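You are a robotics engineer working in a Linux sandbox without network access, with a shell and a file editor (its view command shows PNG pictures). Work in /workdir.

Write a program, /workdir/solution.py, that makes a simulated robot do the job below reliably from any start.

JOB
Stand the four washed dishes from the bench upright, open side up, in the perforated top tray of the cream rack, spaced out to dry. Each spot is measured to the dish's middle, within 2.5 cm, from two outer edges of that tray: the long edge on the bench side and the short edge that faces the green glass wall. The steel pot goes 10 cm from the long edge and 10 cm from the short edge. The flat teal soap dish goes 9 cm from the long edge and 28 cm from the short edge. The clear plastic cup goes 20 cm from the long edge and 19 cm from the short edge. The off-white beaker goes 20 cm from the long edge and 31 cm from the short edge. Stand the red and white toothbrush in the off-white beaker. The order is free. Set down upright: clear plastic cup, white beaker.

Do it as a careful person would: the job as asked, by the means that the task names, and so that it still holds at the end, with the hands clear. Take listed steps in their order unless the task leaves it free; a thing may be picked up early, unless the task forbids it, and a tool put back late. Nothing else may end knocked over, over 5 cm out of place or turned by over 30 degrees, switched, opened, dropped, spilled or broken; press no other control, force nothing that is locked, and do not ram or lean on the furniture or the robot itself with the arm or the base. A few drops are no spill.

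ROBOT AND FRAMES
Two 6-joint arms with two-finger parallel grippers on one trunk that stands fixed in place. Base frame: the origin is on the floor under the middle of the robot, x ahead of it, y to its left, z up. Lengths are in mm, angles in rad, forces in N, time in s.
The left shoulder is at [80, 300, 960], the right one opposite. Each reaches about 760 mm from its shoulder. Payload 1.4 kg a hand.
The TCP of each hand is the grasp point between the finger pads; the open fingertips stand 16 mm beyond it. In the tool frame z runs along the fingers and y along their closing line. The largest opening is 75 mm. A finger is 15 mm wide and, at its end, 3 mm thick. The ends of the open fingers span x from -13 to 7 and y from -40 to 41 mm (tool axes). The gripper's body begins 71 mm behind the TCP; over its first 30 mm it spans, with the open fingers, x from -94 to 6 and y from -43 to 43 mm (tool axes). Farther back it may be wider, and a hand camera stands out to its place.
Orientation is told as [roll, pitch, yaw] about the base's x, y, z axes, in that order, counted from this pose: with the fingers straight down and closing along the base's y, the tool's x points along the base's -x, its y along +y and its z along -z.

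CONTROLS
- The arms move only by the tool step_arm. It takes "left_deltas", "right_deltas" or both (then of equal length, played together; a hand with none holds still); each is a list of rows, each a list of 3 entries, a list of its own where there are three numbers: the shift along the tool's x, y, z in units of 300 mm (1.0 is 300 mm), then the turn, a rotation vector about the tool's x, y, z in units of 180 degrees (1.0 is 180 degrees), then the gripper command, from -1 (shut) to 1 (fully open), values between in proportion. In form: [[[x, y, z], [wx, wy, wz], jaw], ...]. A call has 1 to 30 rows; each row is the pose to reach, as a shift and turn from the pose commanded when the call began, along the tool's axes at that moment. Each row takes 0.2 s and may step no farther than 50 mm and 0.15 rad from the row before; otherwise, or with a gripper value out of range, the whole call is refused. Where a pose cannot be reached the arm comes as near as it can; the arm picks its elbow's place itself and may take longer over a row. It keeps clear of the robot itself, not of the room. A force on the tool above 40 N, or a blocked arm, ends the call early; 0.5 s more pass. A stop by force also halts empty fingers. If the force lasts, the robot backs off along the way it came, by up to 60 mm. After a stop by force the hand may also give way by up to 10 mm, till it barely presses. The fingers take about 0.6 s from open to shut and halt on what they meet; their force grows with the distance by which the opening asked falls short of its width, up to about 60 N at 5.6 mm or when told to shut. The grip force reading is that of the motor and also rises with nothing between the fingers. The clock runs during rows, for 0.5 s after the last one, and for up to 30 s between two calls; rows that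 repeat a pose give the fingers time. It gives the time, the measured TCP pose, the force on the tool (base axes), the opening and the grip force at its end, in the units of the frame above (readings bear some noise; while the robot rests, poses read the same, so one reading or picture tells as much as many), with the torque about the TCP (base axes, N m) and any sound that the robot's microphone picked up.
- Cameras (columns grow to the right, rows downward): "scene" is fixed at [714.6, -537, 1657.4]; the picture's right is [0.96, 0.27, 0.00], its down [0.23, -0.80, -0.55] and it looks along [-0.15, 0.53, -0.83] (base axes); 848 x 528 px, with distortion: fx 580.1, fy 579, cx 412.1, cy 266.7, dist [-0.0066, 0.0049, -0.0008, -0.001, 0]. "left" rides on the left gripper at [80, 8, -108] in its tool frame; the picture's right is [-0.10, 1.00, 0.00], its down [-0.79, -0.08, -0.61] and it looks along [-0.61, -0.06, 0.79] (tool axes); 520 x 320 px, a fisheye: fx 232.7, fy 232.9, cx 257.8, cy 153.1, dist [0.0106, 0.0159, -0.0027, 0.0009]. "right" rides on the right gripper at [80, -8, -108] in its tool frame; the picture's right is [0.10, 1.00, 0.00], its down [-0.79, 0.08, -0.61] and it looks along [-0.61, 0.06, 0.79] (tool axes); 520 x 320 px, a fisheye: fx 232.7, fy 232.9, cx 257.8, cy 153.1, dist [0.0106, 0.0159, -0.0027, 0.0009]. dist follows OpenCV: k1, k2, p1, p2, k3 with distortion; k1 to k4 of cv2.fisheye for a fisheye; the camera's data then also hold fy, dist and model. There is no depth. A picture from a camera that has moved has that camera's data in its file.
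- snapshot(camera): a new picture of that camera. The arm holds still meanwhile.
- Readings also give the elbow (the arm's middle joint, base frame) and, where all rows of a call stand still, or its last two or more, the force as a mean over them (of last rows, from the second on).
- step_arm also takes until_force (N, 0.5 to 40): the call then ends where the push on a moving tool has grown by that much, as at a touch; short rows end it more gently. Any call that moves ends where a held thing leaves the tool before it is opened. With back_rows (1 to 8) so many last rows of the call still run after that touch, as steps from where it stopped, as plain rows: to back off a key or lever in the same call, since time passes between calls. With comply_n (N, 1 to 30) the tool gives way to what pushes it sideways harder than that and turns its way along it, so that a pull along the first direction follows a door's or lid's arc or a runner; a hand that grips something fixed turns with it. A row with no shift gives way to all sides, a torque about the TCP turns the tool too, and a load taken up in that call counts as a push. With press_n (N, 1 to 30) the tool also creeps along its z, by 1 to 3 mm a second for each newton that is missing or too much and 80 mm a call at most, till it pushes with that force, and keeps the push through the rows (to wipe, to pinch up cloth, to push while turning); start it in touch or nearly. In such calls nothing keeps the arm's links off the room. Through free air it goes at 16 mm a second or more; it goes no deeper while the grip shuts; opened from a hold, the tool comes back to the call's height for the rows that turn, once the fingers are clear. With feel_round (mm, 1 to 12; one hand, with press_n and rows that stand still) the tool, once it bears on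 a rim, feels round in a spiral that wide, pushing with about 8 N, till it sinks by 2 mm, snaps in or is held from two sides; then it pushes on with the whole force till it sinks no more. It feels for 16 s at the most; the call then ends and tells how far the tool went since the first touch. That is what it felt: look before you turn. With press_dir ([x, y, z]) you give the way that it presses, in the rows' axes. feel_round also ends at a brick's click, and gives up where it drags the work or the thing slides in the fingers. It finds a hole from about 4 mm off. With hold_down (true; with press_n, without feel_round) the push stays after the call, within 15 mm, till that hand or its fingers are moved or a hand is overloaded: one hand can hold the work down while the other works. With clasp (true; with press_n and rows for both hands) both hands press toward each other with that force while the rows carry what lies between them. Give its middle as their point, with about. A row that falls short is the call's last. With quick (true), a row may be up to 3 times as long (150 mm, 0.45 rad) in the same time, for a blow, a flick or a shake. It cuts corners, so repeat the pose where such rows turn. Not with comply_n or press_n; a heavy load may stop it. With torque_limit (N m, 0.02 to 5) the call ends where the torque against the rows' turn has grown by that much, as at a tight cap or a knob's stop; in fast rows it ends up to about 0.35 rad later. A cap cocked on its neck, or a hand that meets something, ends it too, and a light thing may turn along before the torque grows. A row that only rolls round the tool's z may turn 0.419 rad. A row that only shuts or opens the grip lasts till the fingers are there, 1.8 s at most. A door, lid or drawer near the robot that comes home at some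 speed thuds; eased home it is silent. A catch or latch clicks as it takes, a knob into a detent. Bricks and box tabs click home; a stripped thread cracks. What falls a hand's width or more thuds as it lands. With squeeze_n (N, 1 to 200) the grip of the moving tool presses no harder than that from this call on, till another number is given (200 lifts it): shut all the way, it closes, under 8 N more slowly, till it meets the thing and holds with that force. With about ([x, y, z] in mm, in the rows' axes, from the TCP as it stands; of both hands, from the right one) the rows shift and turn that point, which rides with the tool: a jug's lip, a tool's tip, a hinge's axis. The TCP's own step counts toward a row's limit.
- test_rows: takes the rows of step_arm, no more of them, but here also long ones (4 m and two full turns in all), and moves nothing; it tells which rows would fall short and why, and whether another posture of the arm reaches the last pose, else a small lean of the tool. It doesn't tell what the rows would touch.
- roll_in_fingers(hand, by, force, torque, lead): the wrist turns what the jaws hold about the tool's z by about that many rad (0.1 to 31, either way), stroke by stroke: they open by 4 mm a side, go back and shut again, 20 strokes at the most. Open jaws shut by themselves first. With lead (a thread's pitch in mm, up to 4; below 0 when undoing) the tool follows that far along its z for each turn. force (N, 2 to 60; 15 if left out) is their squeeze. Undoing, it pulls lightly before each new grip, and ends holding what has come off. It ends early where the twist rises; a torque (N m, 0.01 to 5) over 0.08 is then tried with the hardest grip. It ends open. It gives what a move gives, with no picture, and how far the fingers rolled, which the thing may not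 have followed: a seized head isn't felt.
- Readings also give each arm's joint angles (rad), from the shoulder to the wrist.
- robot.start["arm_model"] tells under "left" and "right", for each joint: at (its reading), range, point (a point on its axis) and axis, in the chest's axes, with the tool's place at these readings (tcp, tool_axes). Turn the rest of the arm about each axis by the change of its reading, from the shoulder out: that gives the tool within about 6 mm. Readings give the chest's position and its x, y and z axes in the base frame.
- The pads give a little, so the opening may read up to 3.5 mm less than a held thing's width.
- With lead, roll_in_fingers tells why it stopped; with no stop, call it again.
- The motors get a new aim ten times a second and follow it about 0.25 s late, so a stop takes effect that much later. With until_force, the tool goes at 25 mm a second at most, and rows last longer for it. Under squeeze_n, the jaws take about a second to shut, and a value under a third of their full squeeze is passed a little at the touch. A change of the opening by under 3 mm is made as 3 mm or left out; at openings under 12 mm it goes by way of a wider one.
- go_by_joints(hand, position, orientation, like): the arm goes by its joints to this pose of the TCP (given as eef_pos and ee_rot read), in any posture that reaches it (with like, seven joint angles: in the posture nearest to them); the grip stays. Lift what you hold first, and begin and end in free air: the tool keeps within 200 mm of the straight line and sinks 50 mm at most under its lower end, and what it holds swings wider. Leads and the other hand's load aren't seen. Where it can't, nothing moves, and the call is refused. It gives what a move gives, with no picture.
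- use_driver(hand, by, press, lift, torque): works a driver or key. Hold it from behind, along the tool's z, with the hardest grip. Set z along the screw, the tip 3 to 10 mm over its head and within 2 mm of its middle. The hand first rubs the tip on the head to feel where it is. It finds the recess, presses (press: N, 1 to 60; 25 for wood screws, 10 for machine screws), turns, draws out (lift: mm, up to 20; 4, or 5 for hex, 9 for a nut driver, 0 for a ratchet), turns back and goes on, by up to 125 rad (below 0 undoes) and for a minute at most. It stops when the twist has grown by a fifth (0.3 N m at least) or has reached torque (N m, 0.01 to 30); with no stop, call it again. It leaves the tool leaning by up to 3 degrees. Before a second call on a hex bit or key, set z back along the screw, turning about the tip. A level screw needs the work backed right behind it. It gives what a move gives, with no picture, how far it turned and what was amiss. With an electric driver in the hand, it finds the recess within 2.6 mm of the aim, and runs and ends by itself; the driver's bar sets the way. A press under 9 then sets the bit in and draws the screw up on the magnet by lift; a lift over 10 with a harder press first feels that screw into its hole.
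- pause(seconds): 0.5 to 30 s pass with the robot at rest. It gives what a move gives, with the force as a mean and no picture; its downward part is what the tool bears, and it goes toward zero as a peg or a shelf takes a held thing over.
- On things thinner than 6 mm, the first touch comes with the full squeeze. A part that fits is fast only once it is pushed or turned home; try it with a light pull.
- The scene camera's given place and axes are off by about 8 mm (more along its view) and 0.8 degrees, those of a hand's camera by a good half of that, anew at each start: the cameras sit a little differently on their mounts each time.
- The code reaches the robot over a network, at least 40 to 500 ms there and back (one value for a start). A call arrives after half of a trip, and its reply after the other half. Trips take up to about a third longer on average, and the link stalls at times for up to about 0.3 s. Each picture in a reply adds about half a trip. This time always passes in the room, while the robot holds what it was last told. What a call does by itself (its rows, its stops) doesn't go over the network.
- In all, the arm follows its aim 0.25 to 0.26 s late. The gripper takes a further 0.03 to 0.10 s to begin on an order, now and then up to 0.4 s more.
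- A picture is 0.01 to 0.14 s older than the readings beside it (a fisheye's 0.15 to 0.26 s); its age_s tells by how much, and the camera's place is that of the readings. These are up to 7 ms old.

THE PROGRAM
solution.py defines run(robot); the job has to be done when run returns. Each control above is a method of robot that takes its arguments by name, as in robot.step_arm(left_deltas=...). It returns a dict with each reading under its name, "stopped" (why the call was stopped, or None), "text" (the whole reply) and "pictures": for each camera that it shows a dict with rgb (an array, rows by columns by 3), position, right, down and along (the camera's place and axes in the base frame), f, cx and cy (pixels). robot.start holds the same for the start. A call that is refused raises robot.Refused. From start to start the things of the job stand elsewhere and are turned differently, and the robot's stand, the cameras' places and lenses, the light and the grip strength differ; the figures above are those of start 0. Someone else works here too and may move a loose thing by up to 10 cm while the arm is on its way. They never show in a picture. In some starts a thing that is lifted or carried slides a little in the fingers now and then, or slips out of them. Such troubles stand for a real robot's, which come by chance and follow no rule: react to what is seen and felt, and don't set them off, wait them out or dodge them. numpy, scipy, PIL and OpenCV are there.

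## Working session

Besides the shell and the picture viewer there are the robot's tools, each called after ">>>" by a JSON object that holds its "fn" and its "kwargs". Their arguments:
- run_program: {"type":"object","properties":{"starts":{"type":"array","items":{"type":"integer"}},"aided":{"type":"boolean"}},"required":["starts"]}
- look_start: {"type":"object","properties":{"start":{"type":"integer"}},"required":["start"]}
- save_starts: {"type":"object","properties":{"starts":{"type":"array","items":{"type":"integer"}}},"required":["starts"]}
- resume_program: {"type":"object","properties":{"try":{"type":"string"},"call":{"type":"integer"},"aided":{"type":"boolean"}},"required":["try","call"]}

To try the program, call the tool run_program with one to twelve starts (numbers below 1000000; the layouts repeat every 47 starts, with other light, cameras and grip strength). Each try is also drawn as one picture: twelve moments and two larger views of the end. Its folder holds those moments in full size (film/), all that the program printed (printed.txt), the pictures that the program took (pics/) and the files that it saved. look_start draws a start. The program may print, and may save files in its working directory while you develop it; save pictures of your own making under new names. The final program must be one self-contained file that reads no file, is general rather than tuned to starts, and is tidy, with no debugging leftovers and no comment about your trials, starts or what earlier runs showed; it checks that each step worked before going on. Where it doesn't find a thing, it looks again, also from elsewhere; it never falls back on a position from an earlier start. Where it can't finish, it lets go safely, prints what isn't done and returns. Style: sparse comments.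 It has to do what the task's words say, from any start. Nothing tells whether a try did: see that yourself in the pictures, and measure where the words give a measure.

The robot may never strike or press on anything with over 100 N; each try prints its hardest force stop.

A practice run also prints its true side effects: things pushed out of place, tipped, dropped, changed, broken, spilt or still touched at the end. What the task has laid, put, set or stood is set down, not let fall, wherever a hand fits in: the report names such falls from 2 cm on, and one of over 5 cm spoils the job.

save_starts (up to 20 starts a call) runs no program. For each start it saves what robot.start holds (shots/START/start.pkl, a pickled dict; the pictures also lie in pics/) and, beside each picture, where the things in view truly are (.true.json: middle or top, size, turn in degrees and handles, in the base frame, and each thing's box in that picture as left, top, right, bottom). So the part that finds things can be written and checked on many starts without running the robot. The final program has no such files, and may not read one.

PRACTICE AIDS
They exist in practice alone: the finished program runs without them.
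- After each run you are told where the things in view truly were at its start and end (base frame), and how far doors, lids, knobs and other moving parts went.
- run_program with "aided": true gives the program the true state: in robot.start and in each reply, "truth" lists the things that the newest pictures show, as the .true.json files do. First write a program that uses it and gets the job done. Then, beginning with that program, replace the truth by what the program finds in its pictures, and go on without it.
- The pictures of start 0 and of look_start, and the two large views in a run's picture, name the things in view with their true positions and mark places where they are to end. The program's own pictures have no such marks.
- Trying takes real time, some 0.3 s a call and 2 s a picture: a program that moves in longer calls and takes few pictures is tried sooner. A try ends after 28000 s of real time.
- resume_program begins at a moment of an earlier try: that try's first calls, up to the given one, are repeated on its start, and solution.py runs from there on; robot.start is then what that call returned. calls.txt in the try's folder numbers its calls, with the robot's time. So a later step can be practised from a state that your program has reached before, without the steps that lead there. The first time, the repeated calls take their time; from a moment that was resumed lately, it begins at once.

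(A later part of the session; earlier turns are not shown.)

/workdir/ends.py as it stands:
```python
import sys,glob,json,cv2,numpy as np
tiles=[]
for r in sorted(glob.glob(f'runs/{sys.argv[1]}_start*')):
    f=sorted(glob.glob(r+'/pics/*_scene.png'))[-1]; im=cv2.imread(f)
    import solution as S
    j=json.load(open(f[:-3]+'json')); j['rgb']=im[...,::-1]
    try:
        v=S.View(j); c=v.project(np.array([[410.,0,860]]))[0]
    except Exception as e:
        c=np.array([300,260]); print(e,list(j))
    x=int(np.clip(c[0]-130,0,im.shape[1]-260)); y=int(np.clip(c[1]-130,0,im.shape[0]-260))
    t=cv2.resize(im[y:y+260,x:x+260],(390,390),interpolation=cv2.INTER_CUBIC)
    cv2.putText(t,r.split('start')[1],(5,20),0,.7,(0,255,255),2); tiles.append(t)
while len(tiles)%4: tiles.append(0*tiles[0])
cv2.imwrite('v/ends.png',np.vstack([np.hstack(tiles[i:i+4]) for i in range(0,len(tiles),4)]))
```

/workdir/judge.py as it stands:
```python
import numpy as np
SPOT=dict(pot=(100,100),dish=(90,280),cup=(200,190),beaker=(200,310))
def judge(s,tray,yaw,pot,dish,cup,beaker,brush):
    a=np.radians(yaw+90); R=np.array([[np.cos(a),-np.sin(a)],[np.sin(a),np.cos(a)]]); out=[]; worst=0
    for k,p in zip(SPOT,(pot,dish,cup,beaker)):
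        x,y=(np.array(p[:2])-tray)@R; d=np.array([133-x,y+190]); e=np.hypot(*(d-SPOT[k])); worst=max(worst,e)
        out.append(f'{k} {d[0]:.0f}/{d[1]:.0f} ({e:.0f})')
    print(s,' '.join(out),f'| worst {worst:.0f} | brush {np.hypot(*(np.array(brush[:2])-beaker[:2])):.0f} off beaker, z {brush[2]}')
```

View /workdir/runs/067_start10860/film.png

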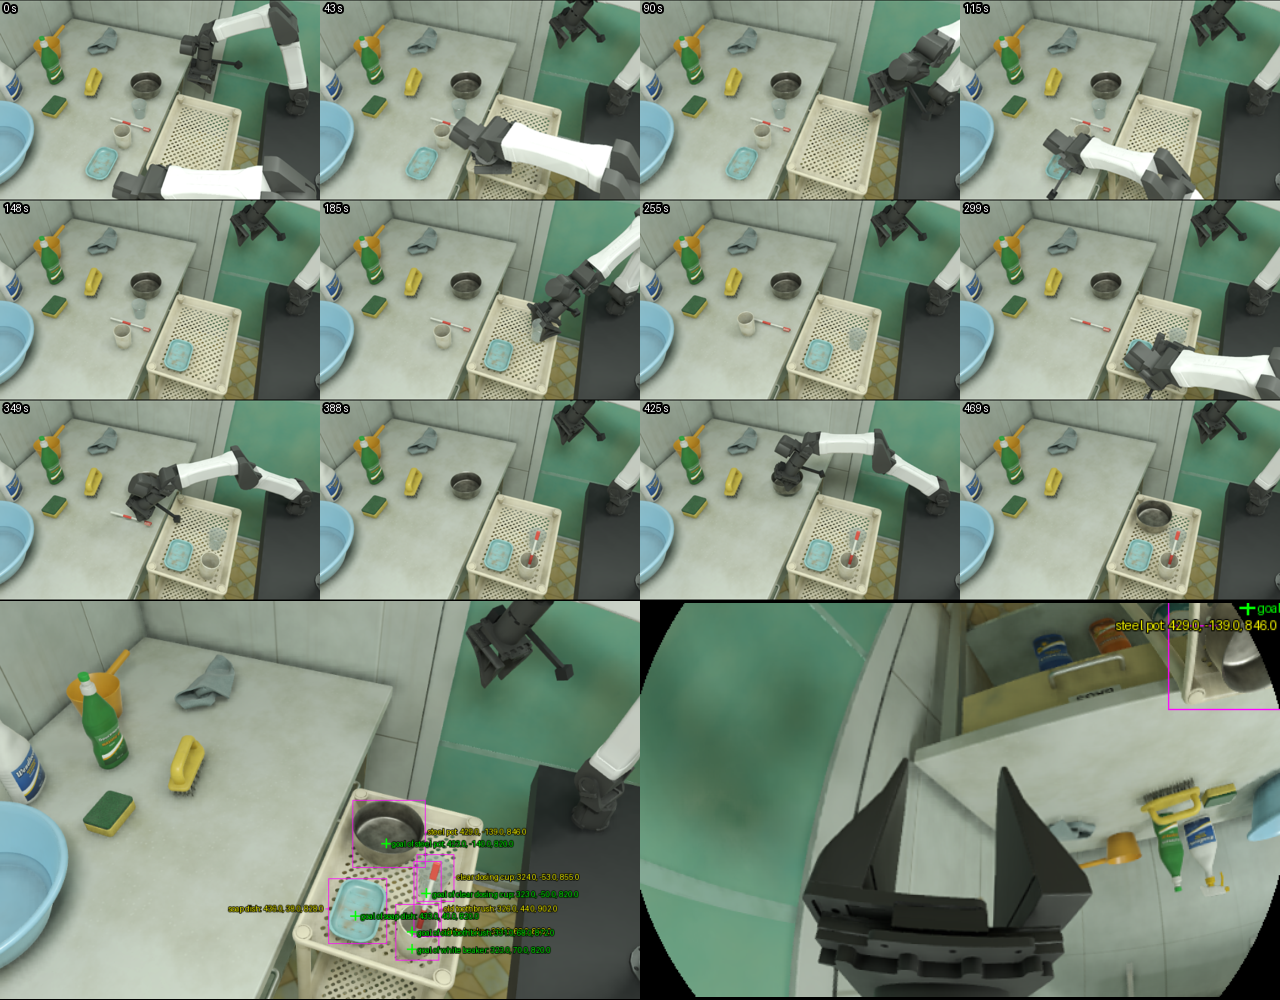

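>>> {"fn": "run_program", "kwargs": {"starts": [11004,11081,11134,11184,11188,11240,11294,11349,11401,11452,11506,11559]}}

```text
start 11004: the program ran to its end; ended at 322 s after 198 calls; force stops 0; side effects: none; picture: runs/068_start11004/film.png
truly, at the start (base frame, mm): steel pot middle [728.0, -260.0, 826.0], turned -90.0 degrees; top rack tray top [440.0, -50.0, 820.0], turned -90.0 degrees; soap dish middle [653.0, 245.0, 808.0], turned -90.0 degrees; clear dosing cup middle [697.0, -110.0, 835.0], turned -90.0 degrees; white beaker middle [718.0, 38.0, 843.0], turned 62.0 degrees; old toothbrush middle [715.0, -47.0, 805.0], turned -90.0 degrees
truly, at the end (base frame, mm): steel pot middle [479.0, -140.0, 846.0], turned -53.0 degrees; top rack tray top [440.0, -50.0, 820.0], turned -90.0 degrees; soap dish middle [489.0, 38.0, 828.0], turned -130.0 degrees; clear dosing cup middle [377.0, -46.0, 855.0], turned -90.0 degrees; white beaker middle [376.0, 70.0, 863.0], turned 19.0 degrees; old toothbrush middle [389.0, 51.0, 903.0], turned 75.0 degrees
truly, parts that move: frosted sliding door slides from 0 (shut) to 650 (open) mm: 650 at the start, 650 to 650 on the way, 650 at the end; green bench drawer slides from 0 (shut) to 330 (open) mm: 0 at the start, 0 to 0 on the way, 0 at the end; yellow bench drawer slides from 0 (shut) to 330 (open) mm: 0 at the start, 0 to 0 on the way, 0 at the end
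the clear cup has been moved
Everything is in place.

start 11081: the program ran to its end; ended at 343 s after 216 calls; force stops 0; side effects: none; picture: runs/068_start11081/film.png
truly, at the start (base frame, mm): steel pot middle [804.0, 154.0, 826.0], turned -45.0 degrees; top rack tray top [453.0, 99.0, 820.0], turned -45.0 degrees; soap dish middle [565.0, 564.0, 808.0], turned -45.0 degrees; clear dosing cup middle [677.0, 239.0, 835.0], turned -45.0 degrees; white beaker middle [622.0, 454.0, 843.0], turned -126.0 degrees; old toothbrush middle [645.0, 296.0, 805.0], turned -45.0 degrees; green bench drawer middle [533.0, 533.0, 669.0], slid to 0.0 (shut 0.0, open 330.0)
truly, at the end (base frame, mm): steel pot middle [543.0, 56.0, 846.0], turned -79.0 degrees; top rack tray top [453.0, 99.0, 820.0], turned -45.0 degrees; soap dish middle [425.0, 187.0, 828.0], turned -45.0 degrees; clear dosing cup middle [409.0, 47.0, 855.0], turned -25.0 degrees; white beaker middle [333.0, 131.0, 863.0], turned -124.0 degrees; old toothbrush middle [351.0, 142.0, 904.0], turned 131.0 degrees; green bench drawer middle [533.0, 533.0, 669.0], slid to 0.0 (shut 0.0, open 330.0)
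truly, parts that move: green bench drawer slides from 0 (shut) to 330 (open) mm: 0 at the start, 0 to 0 on the way, 0 at the end; yellow bench drawer slides from 0 (shut) to 330 (open) mm: 0 at the start, 0 to 0 on the way, 0 at the end
Everything is in place.

start 11134: the program ran to its end; ended at 368 s after 207 calls; force stops 0; side effects: none; picture: runs/068_start11134/film.png
truly, at the start (base frame, mm): steel pot middle [804.0, 154.0, 826.0], turned -45.0 degrees; top rack tray top [453.0, 99.0, 820.0], turned -45.0 degrees; soap dish middle [540.0, 550.0, 808.0], turned -45.0 degrees; clear dosing cup middle [677.0, 239.0, 835.0], turned -45.0 degrees; white beaker middle [679.0, 433.0, 843.0], turned -33.0 degrees; old toothbrush middle [645.0, 296.0, 805.0], turned -45.0 degrees; green bench drawer middle [533.0, 533.0, 669.0], slid to 0.0 (shut 0.0, open 330.0)
truly, at the end (base frame, mm): steel pot middle [541.0, 57.0, 846.0], turned -87.0 degrees; top rack tray top [453.0, 99.0, 820.0], turned -45.0 degrees; soap dish middle [422.0, 189.0, 828.0], turned -46.0 degrees; clear dosing cup middle [402.0, 52.0, 855.0], turned -33.0 degrees; white beaker middle [330.0, 136.0, 863.0], turned -34.0 degrees; old toothbrush middle [348.0, 148.0, 903.0], turned 136.0 degrees; green bench drawer middle [533.0, 533.0, 669.0], slid to 0.0 (shut 0.0, open 330.0)
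truly, parts that move: green bench drawer slides from 0 (shut) to 330 (open) mm: 0 at the start, 0 to 0 on the way, 0 at the end; yellow bench drawer slides from 0 (shut) to 330 (open) mm: 0 at the start, 0 to 0 on the way, 0 at the end
Everything is in place.

start 11184: the program ran to its end; ended at 341 s after 218 calls; force stops 0; side effects: none; picture: runs/068_start11184/film.png
truly, at the start (base frame, mm): steel pot middle [804.0, 154.0, 826.0], turned -45.0 degrees; top rack tray top [453.0, 99.0, 820.0], turned -45.0 degrees; soap dish middle [567.0, 563.0, 808.0], turned -45.0 degrees; clear dosing cup middle [677.0, 239.0, 835.0], turned -45.0 degrees; white beaker middle [600.0, 406.0, 843.0], turned 19.0 degrees; old toothbrush middle [645.0, 296.0, 805.0], turned -45.0 degrees; green bench drawer middle [533.0, 533.0, 669.0], slid to 0.0 (shut 0.0, open 330.0)
truly, at the end (base frame, mm): steel pot middle [544.0, 57.0, 846.0], turned -87.0 degrees; top rack tray top [453.0, 99.0, 820.0], turned -45.0 degrees; soap dish middle [429.0, 188.0, 828.0], turned -96.0 degrees; clear dosing cup middle [405.0, 47.0, 855.0], turned -45.0 degrees; white beaker middle [326.0, 129.0, 863.0], turned 18.0 degrees; old toothbrush middle [314.0, 108.0, 902.0], turned 9.0 degrees; green bench drawer middle [533.0, 533.0, 669.0], slid to 0.0 (shut 0.0, open 330.0)
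truly, parts that move: green bench drawer slides from 0 (shut) to 330 (open) mm: 0 at the start, 0 to 0 on the way, 0 at the end; yellow bench drawer slides from 0 (shut) to 330 (open) mm: 0 at the start, 0 to 0 on the way, 0 at the end
the soap dish has been moved
Everything is in place.

start 11188: the program ran to its end; ended at 334 s after 192 calls; force stops 0; side effects: none; picture: runs/068_start11188/film.png
truly, at the start (base frame, mm): steel pot middle [678.0, -160.0, 826.0], turned -90.0 degrees; top rack tray top [390.0, 50.0, 820.0], turned -90.0 degrees; soap dish middle [632.0, 163.0, 808.0], turned -90.0 degrees; clear dosing cup middle [647.0, -10.0, 835.0], turned -90.0 degrees; white beaker middle [747.0, 166.0, 843.0], turned 177.0 degrees; old toothbrush middle [665.0, 53.0, 805.0], turned -90.0 degrees; green bench drawer middle [754.0, 300.0, 669.0], slid to 0.0 (shut 0.0, open 330.0); yellow bench drawer middle [754.0, -247.0, 669.0], slid to 0.0 (shut 0.0, open 330.0)
truly, at the end (base frame, mm): steel pot middle [425.0, -35.0, 846.0], turned -48.0 degrees; top rack tray top [390.0, 50.0, 820.0], turned -90.0 degrees; soap dish middle [434.0, 139.0, 828.0], turned -81.0 degrees; clear dosing cup middle [325.0, 48.0, 855.0], turned -129.0 degrees; white beaker middle [333.0, 161.0, 863.0], turned 119.0 degrees; old toothbrush middle [322.0, 140.0, 903.0], turned 4.0 degrees
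truly, parts that move: green bench drawer slides from 0 (shut) to 330 (open) mm: 0 at the start, 0 to 0 on the way, 0 at the end; yellow bench drawer slides from 0 (shut) to 330 (open) mm: 0 at the start, 0 to 0 on the way, 0 at the end; frosted sliding door slides from 0 (shut) to 650 (open) mm: 650 at the start, 650 to 650 on the way, 650 at the end
Everything is in place.

start 11240: the program ran to its end; ended at 319 s after 202 calls; force stops 0; side effects: none; picture: runs/068_start11240/film.png
truly, at the start (base frame, mm): steel pot middle [678.0, -260.0, 826.0], turned -90.0 degrees; top rack tray top [390.0, -50.0, 820.0], turned -90.0 degrees; soap dish middle [708.0, 211.0, 808.0], turned -90.0 degrees; clear dosing cup middle [647.0, -110.0, 835.0], turned -90.0 degrees; white beaker middle [703.0, 34.0, 843.0], turned 105.0 degrees; old toothbrush middle [665.0, -47.0, 805.0], turned -90.0 degrees; yellow bench drawer middle [754.0, -347.0, 669.0], slid to 0.0 (shut 0.0, open 330.0); green bench drawer middle [754.0, 200.0, 669.0], slid to 0.0 (shut 0.0, open 330.0)
truly, at the end (base frame, mm): steel pot middle [428.0, -139.0, 846.0], turned -38.0 degrees; top rack tray top [390.0, -50.0, 820.0], turned -90.0 degrees; soap dish middle [437.0, 37.0, 828.0], turned -87.0 degrees; clear dosing cup middle [324.0, -52.0, 855.0], turned -100.0 degrees; white beaker middle [326.0, 73.0, 863.0], turned 55.0 degrees; old toothbrush middle [315.0, 93.0, 903.0], turned -128.0 degrees
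truly, parts that move: yellow bench drawer slides from 0 (shut) to 330 (open) mm: 0 at the start, 0 to 0 on the way, 0 at the end; green bench drawer slides from 0 (shut) to 330 (open) mm: 0 at the start, 0 to 0 on the way, 0 at the end
the soap dish has been moved
Everything is in place.

start 11294: the program ran to its end; ended at 365 s after 200 calls; force stops 0; side effects: none; picture: runs/068_start11294/film.png
truly, at the start (base frame, mm): steel pot middle [678.0, -260.0, 826.0], turned -90.0 degrees; top rack tray top [390.0, -50.0, 820.0], turned -90.0 degrees; soap dish middle [692.0, 228.0, 808.0], turned -90.0 degrees; clear dosing cup middle [647.0, -110.0, 835.0], turned -90.0 degrees; white beaker middle [648.0, 33.0, 843.0], turned -80.0 degrees; old toothbrush middle [665.0, -47.0, 805.0], turned -90.0 degrees; yellow bench drawer middle [754.0, -347.0, 669.0], slid to 0.0 (shut 0.0, open 330.0); green bench drawer middle [754.0, 200.0, 669.0], slid to 0.0 (shut 0.0, open 330.0)
truly, at the end (base frame, mm): steel pot middle [428.0, -139.0, 846.0], turned -49.0 degrees; soap dish middle [436.0, 38.0, 828.0], turned -90.0 degrees; clear dosing cup middle [324.0, -48.0, 855.0], turned -96.0 degrees; white beaker middle [332.0, 67.0, 863.0], turned -83.0 degrees; old toothbrush middle [340.0, 44.0, 902.0], turned 81.0 degrees; frosted sliding door middle [61.0, -777.0, 1021.0], slid to 650.0 (shut 0.0, open 650.0)
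truly, parts that move: yellow bench drawer slides from 0 (shut) to 330 (open) mm: 0 at the start, 0 to 0 on the way, 0 at the end; green bench drawer slides from 0 (shut) to 330 (open) mm: 0 at the start, 0 to 0 on the way, 0 at the end; frosted sliding door slides from 0 (shut) to 650 (open) mm: 650 at the start, 650 to 650 on the way, 650 at the end
the soap dish has been moved
Everything is in place.

start 11349: the program ran to its end; ended at 382 s after 223 calls; force stops 0; side effects: none; picture: runs/068_start11349/film.png
truly, at the start (base frame, mm): steel pot middle [678.0, -160.0, 826.0], turned -90.0 degrees; top rack tray top [390.0, 50.0, 820.0], turned -90.0 degrees; soap dish middle [640.0, 216.0, 808.0], turned -90.0 degrees; clear dosing cup middle [647.0, -10.0, 835.0], turned -90.0 degrees; white beaker middle [761.0, 195.0, 843.0], turned 32.0 degrees; old toothbrush middle [665.0, 53.0, 805.0], turned -90.0 degrees; green bench drawer middle [754.0, 300.0, 669.0], slid to 0.0 (shut 0.0, open 330.0); yellow bench drawer middle [754.0, -247.0, 669.0], slid to 0.0 (shut 0.0, open 330.0)
truly, at the end (base frame, mm): steel pot middle [427.0, -39.0, 846.0], turned -46.0 degrees; top rack tray top [390.0, 50.0, 820.0], turned -90.0 degrees; soap dish middle [435.0, 138.0, 828.0], turned -39.0 degrees; clear dosing cup middle [331.0, 48.0, 855.0], turned -119.0 degrees; white beaker middle [333.0, 167.0, 863.0], turned -37.0 degrees; old toothbrush middle [351.0, 179.0, 904.0], turned 136.0 degrees
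truly, parts that move: green bench drawer slides from 0 (shut) to 330 (open) mm: 0 at the start, 0 to 0 on the way, 0 at the end; yellow bench drawer slides from 0 (shut) to 330 (open) mm: 0 at the start, 0 to 0 on the way, 0 at the end; frosted sliding door slides from 0 (shut) to 650 (open) mm: 650 at the start, 650 to 650 on the way, 650 at the end
the steel pot has slid down to the fingertips
Everything is in place.

start 11401: the program ran to its end; ended at 363 s after 188 calls; force stops 0; side effects: none; picture: runs/068_start11401/film.png
truly, at the start (base frame, mm): steel pot middle [678.0, -260.0, 826.0], turned -90.0 degrees; top rack tray top [390.0, -50.0, 820.0], turned -90.0 degrees; soap dish middle [604.0, 115.0, 808.0], turned -90.0 degrees; clear dosing cup middle [647.0, -110.0, 835.0], turned -90.0 degrees; white beaker middle [697.0, 59.0, 843.0], turned 164.0 degrees; old toothbrush middle [665.0, -47.0, 805.0], turned -90.0 degrees; yellow bench drawer middle [754.0, -347.0, 669.0], slid to 0.0 (shut 0.0, open 330.0); green bench drawer middle [754.0, 200.0, 669.0], slid to 0.0 (shut 0.0, open 330.0)
truly, at the end (base frame, mm): steel pot middle [426.0, -140.0, 846.0], turned -51.0 degrees; top rack tray top [390.0, -50.0, 820.0], turned -90.0 degrees; soap dish middle [436.0, 38.0, 828.0], turned -40.0 degrees; clear dosing cup middle [321.0, -51.0, 855.0], turned -99.0 degrees; white beaker middle [331.0, 68.0, 863.0], turned 115.0 degrees; old toothbrush middle [342.0, 46.0, 902.0], turned 94.0 degrees; frosted sliding door middle [61.0, -777.0, 1021.0], slid to 650.0 (shut 0.0, open 650.0)
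truly, parts that move: yellow bench drawer slides from 0 (shut) to 330 (open) mm: 0 at the start, 0 to 0 on the way, 0 at the end; green bench drawer slides from 0 (shut) to 330 (open) mm: 0 at the start, 0 to 0 on the way, 0 at the end; frosted sliding door slides from 0 (shut) to 650 (open) mm: 650 at the start, 650 to 650 on the way, 650 at the end
Everything is in place.

start 11452: the program ran to its end; ended at 354 s after 189 calls; force stops 0; side effects: none; picture: runs/068_start11452/film.png
truly, at the start (base frame, mm): steel pot middle [678.0, -160.0, 826.0], turned -90.0 degrees; top rack tray top [390.0, 50.0, 820.0], turned -90.0 degrees; soap dish middle [784.0, 264.0, 808.0], turned -90.0 degrees; clear dosing cup middle [647.0, -10.0, 835.0], turned -90.0 degrees; white beaker middle [591.0, 128.0, 843.0], turned -50.0 degrees; old toothbrush middle [665.0, 53.0, 805.0], turned -90.0 degrees; green bench drawer middle [754.0, 300.0, 669.0], slid to 0.0 (shut 0.0, open 330.0); yellow bench drawer middle [754.0, -247.0, 669.0], slid to 0.0 (shut 0.0, open 330.0)
truly, at the end (base frame, mm): steel pot middle [426.0, -39.0, 846.0], turned -53.0 degrees; top rack tray top [390.0, 50.0, 820.0], turned -90.0 degrees; soap dish middle [441.0, 134.0, 828.0], turned -89.0 degrees; clear dosing cup middle [328.0, 50.0, 855.0], turned -30.0 degrees; white beaker middle [332.0, 165.0, 863.0], turned -46.0 degrees; old toothbrush middle [339.0, 184.0, 905.0], turned 148.0 degrees
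truly, parts that move: green bench drawer slides from 0 (shut) to 330 (open) mm: 0 at the start, 0 to 0 on the way, 0 at the end; yellow bench drawer slides from 0 (shut) to 330 (open) mm: 0 at the start, 0 to 0 on the way, 0 at the end
Everything is in place.

start 11506: the program ran to its end; ended at 337 s after 195 calls; force stops 0; side effects: none; picture: runs/068_start11506/film.png
truly, at the start (base frame, mm): steel pot middle [678.0, -260.0, 826.0], turned -90.0 degrees; top rack tray top [390.0, -50.0, 820.0], turned -90.0 degrees; soap dish middle [774.0, 251.0, 808.0], turned -90.0 degrees; clear dosing cup middle [647.0, -110.0, 835.0], turned -90.0 degrees; white beaker middle [639.0, 39.0, 843.0], turned -159.0 degrees; old toothbrush middle [665.0, -47.0, 805.0], turned -90.0 degrees; yellow bench drawer middle [754.0, -347.0, 669.0], slid to 0.0 (shut 0.0, open 330.0); green bench drawer middle [754.0, 200.0, 669.0], slid to 0.0 (shut 0.0, open 330.0)
truly, at the end (base frame, mm): steel pot middle [427.0, -141.0, 846.0], turned -32.0 degrees; top rack tray top [390.0, -50.0, 820.0], turned -90.0 degrees; soap dish middle [437.0, 37.0, 828.0], turned -88.0 degrees; clear dosing cup middle [326.0, -48.0, 855.0], turned -90.0 degrees; white beaker middle [330.0, 66.0, 863.0], turned -160.0 degrees; old toothbrush middle [310.0, 68.0, 904.0], turned -121.0 degrees; frosted sliding door middle [61.0, -777.0, 1021.0], slid to 650.0 (shut 0.0, open 650.0)
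truly, parts that move: yellow bench drawer slides from 0 (shut) to 330 (open) mm: 0 at the start, 0 to 0 on the way, 0 at the end; green bench drawer slides from 0 (shut) to 330 (open) mm: 0 at the start, 0 to 0 on the way, 0 at the end; frosted sliding door slides from 0 (shut) to 650 (open) mm: 650 at the start, 650 to 650 on the way, 650 at the end
Everything is in place.

start 11559: the program ran to its end; ended at 353 s after 187 calls; force stops 0; side effects: none; picture: runs/068_start11559/film.png
truly, at the start (base frame, mm): steel pot middle [678.0, -210.0, 826.0], turned -90.0 degrees; top rack tray top [390.0, 0.0, 820.0], turned -90.0 degrees; soap dish middle [585.0, 118.0, 808.0], turned -90.0 degrees; clear dosing cup middle [647.0, -60.0, 835.0], turned -90.0 degrees; white beaker middle [705.0, 108.0, 843.0], turned -102.0 degrees; old toothbrush middle [665.0, 3.0, 805.0], turned -90.0 degrees; green bench drawer middle [754.0, 250.0, 669.0], slid to 0.0 (shut 0.0, open 330.0); yellow bench drawer middle [754.0, -297.0, 669.0], slid to 0.0 (shut 0.0, open 330.0)
truly, at the end (base frame, mm): steel pot middle [427.0, -87.0, 846.0], turned -60.0 degrees; top rack tray top [390.0, 0.0, 820.0], turned -90.0 degrees; soap dish middle [436.0, 88.0, 828.0], turned -29.0 degrees; clear dosing cup middle [324.0, -1.0, 855.0], turned -101.0 degrees; white beaker middle [333.0, 111.0, 863.0], turned -169.0 degrees; old toothbrush middle [341.0, 130.0, 905.0], turned 140.0 degrees
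truly, parts that move: green bench drawer slides from 0 (shut) to 330 (open) mm: 0 at the start, 0 to 0 on the way, 0 at the end; yellow bench drawer slides from 0 (shut) to 330 (open) mm: 0 at the start, 0 to 0 on the way, 0 at the end; frosted sliding door slides from 0 (shut) to 650 (open) mm: 650 at the start, 650 to 650 on the way, 650 at the end
Everything is in place.
```

```bash
cd /workdir && cat > j068.py <<'E'
from judge import *
judge(11004,(440,-50),-90,(479,-140),(489,38),(377,-46),(376,70),(389,51,903))
judge(11081,(453,99),-45,(543,56),(425,187),(409,47),(333,131),(351,142,904))
judge(11134,(453,99),-45,(541,57),(422,189),(402,52),(330,136),(348,148,903))
judge(11184,(453,99),-45,(544,57),(429,188),(405,47),(326,129),(314,108,902))
judge(11188,(390,50),-90,(425,-35),(434,139),(325,48),(333,161),(322,140,903))
judge(11240,(390,-50),-90,(428,-139),(437,37),(324,-52),(326,73),(315,93,903))
judge(11294,(390,-50),-90,(428,-139),(436,38),(324,-48),(332,67),(340,44,902))
judge(11349,(390,50),-90,(427,-39),(435,138),(331,48),(333,167),(351,179,904))
judge(11401,(390,-50),-90,(426,-140),(436,38),(321,-51),(331,68),(342,46,902))
judge(11452,(390,50),-90,(426,-39),(441,134),(328,50),(332,165),(339,184,905))
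judge(11506,(390,-50),-90,(427,-141),(437,37),(326,-48),(330,66),(310,68,904))
judge(11559,(390,0),-90,(427,-87),(436,88),(324,-1),(333,111),(341,130,905))
E
python3 j068.py; python3 ends.py 068; cmp solution.py sol_067.py && cmp solution.py runs/068_start11559/solution.py && echo same; tail -12 solution.py; grep -n '#' solution.py
```

```text
11004 pot 94/100 (6) dish 84/278 (6) cup 196/194 (6) beaker 197/310 (3) | worst 6 | brush 23 off beaker, z 903
11081 pot 100/96 (4) dish 91/272 (8) cup 201/184 (6) beaker 195/297 (13) | worst 13 | brush 21 off beaker, z 904
11134 pot 100/98 (2) dish 91/276 (5) cup 202/193 (4) beaker 194/303 (9) | worst 9 | brush 22 off beaker, z 903
11184 pot 98/96 (4) dish 87/270 (11) cup 204/187 (5) beaker 202/301 (9) | worst 11 | brush 24 off beaker, z 902
11188 pot 98/105 (5) dish 89/279 (1) cup 198/188 (3) beaker 190/301 (13) | worst 13 | brush 24 off beaker, z 903
11240 pot 95/101 (5) dish 86/277 (5) cup 199/188 (2) beaker 197/313 (4) | worst 5 | brush 23 off beaker, z 903
11294 pot 95/101 (5) dish 87/278 (4) cup 199/192 (2) beaker 191/307 (9) | worst 9 | brush 24 off beaker, z 902
11349 pot 96/101 (4) dish 88/278 (3) cup 192/188 (8) beaker 190/307 (10) | worst 10 | brush 22 off beaker, z 904
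11401 pot 97/100 (3) dish 87/278 (4) cup 202/189 (2) beaker 192/308 (8) | worst 8 | brush 25 off beaker, z 902
11452 pot 97/101 (3) dish 82/274 (10) cup 195/190 (5) beaker 191/305 (10) | worst 10 | brush 20 off beaker, z 905
11506 pot 96/99 (4) dish 86/277 (5) cup 197/192 (4) beaker 193/306 (8) | worst 8 | brush 20 off beaker, z 904
11559 pot 96/103 (5) dish 87/278 (4) cup 199/189 (1) beaker 190/301 (13) | worst 13 | brush 21 off beaker, z 905
same
            except Setback as setback:
                print(setback)


def run(robot):
    job = Job(robot)
    try:
        job.work()
    except Setback as setback:
        print(setback)
    undone = [thing.name for thing in THINGS if not job.done(thing, 23)]
    print("Not done: " + ", ".join(undone) if undone else "Everything is in place.")
22:BENCH_EDGE, GLASS_WALL = 162.0, -690.0  # along the tray's x and y
27:# ---------------------------------------------------------------- poses
88:# ---------------------------------------------------------------- arm model
168:# ---------------------------------------------------------------- pictures
273:# ---------------------------------------------------------------- the tray as a calibration target
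387:# ---------------------------------------------------------------- the things
553:# ---------------------------------------------------------------- finding things
804:# ---------------------------------------------------------------- moving an arm
1002:# ---------------------------------------------------------------- keeping clear
1070:# ---------------------------------------------------------------- choosing a grasp
1074:# Ways to take a thing. In its frame: the tool on arrival, and once the shutting fingers have lined the thing up.
1075:# A grasp that is not firm only serves to bring the thing to where a firm one can take it; one of no width drags it.
1282:# ---------------------------------------------------------------- calibration
1284:# An arm's errors: its joints' offsets, their flex, the twist of the camera on its mount, the tool's shift at home.
1330:# ---------------------------------------------------------------- the job
```

View /workdir/v/ends.png

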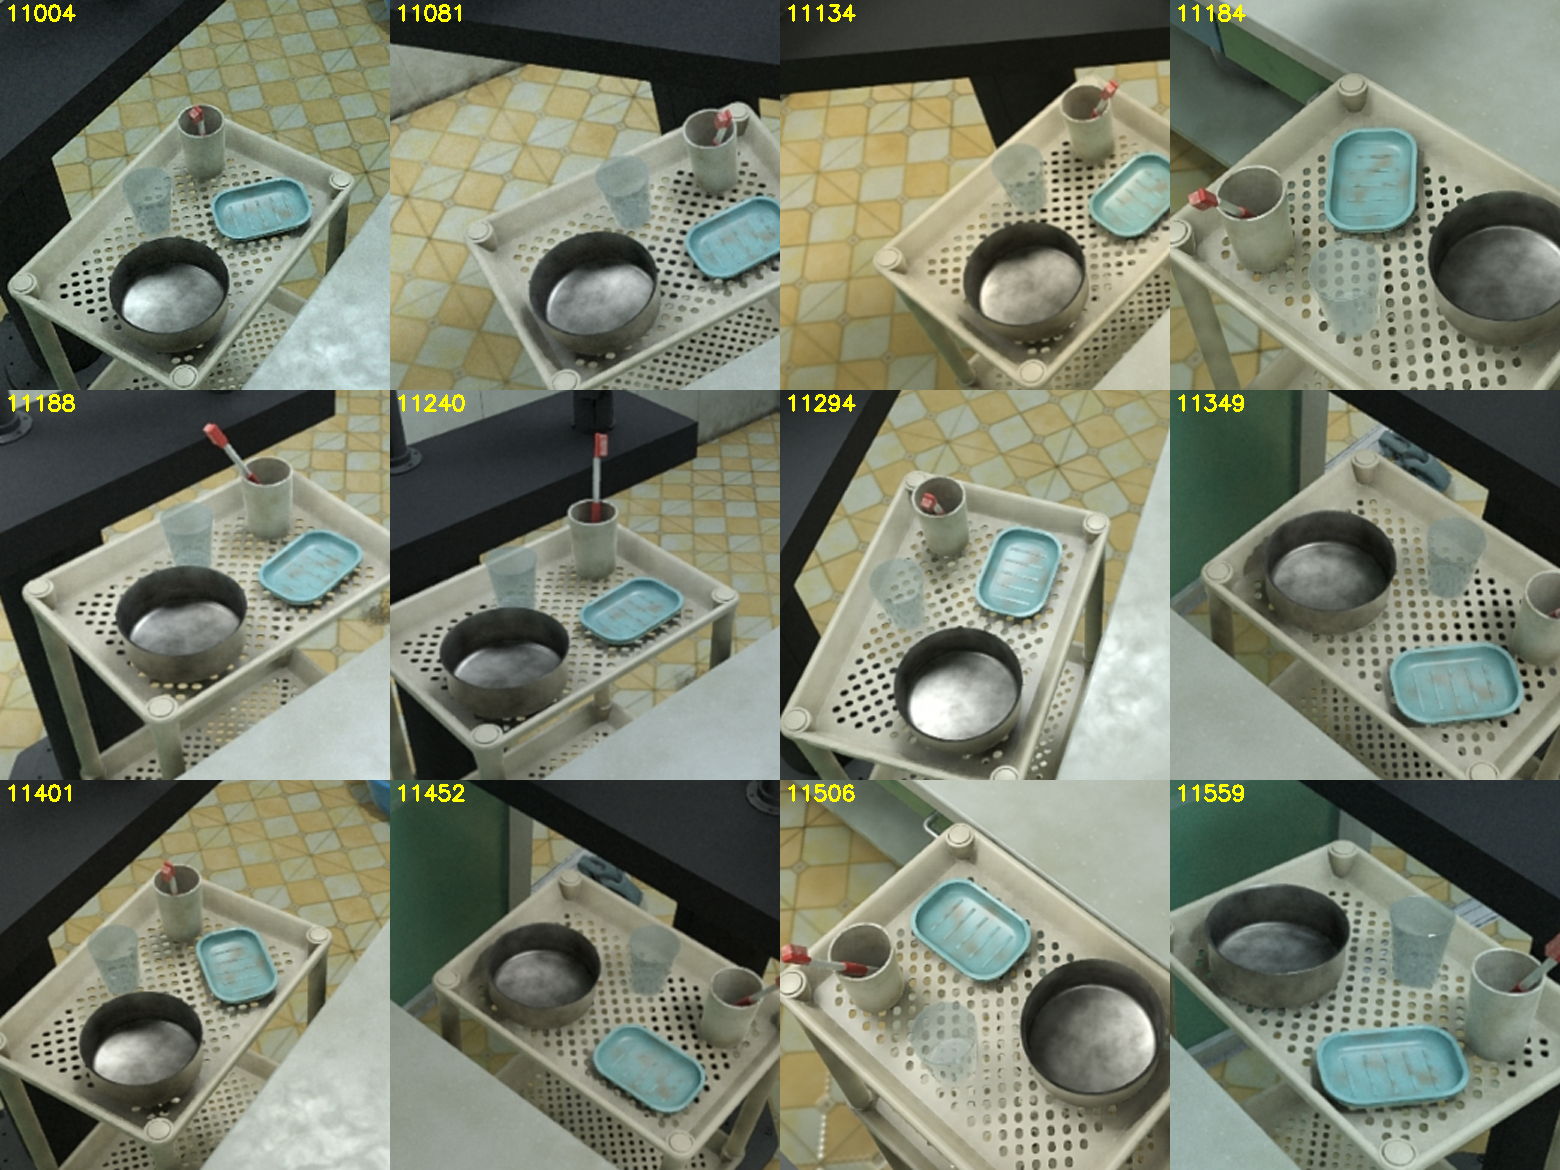

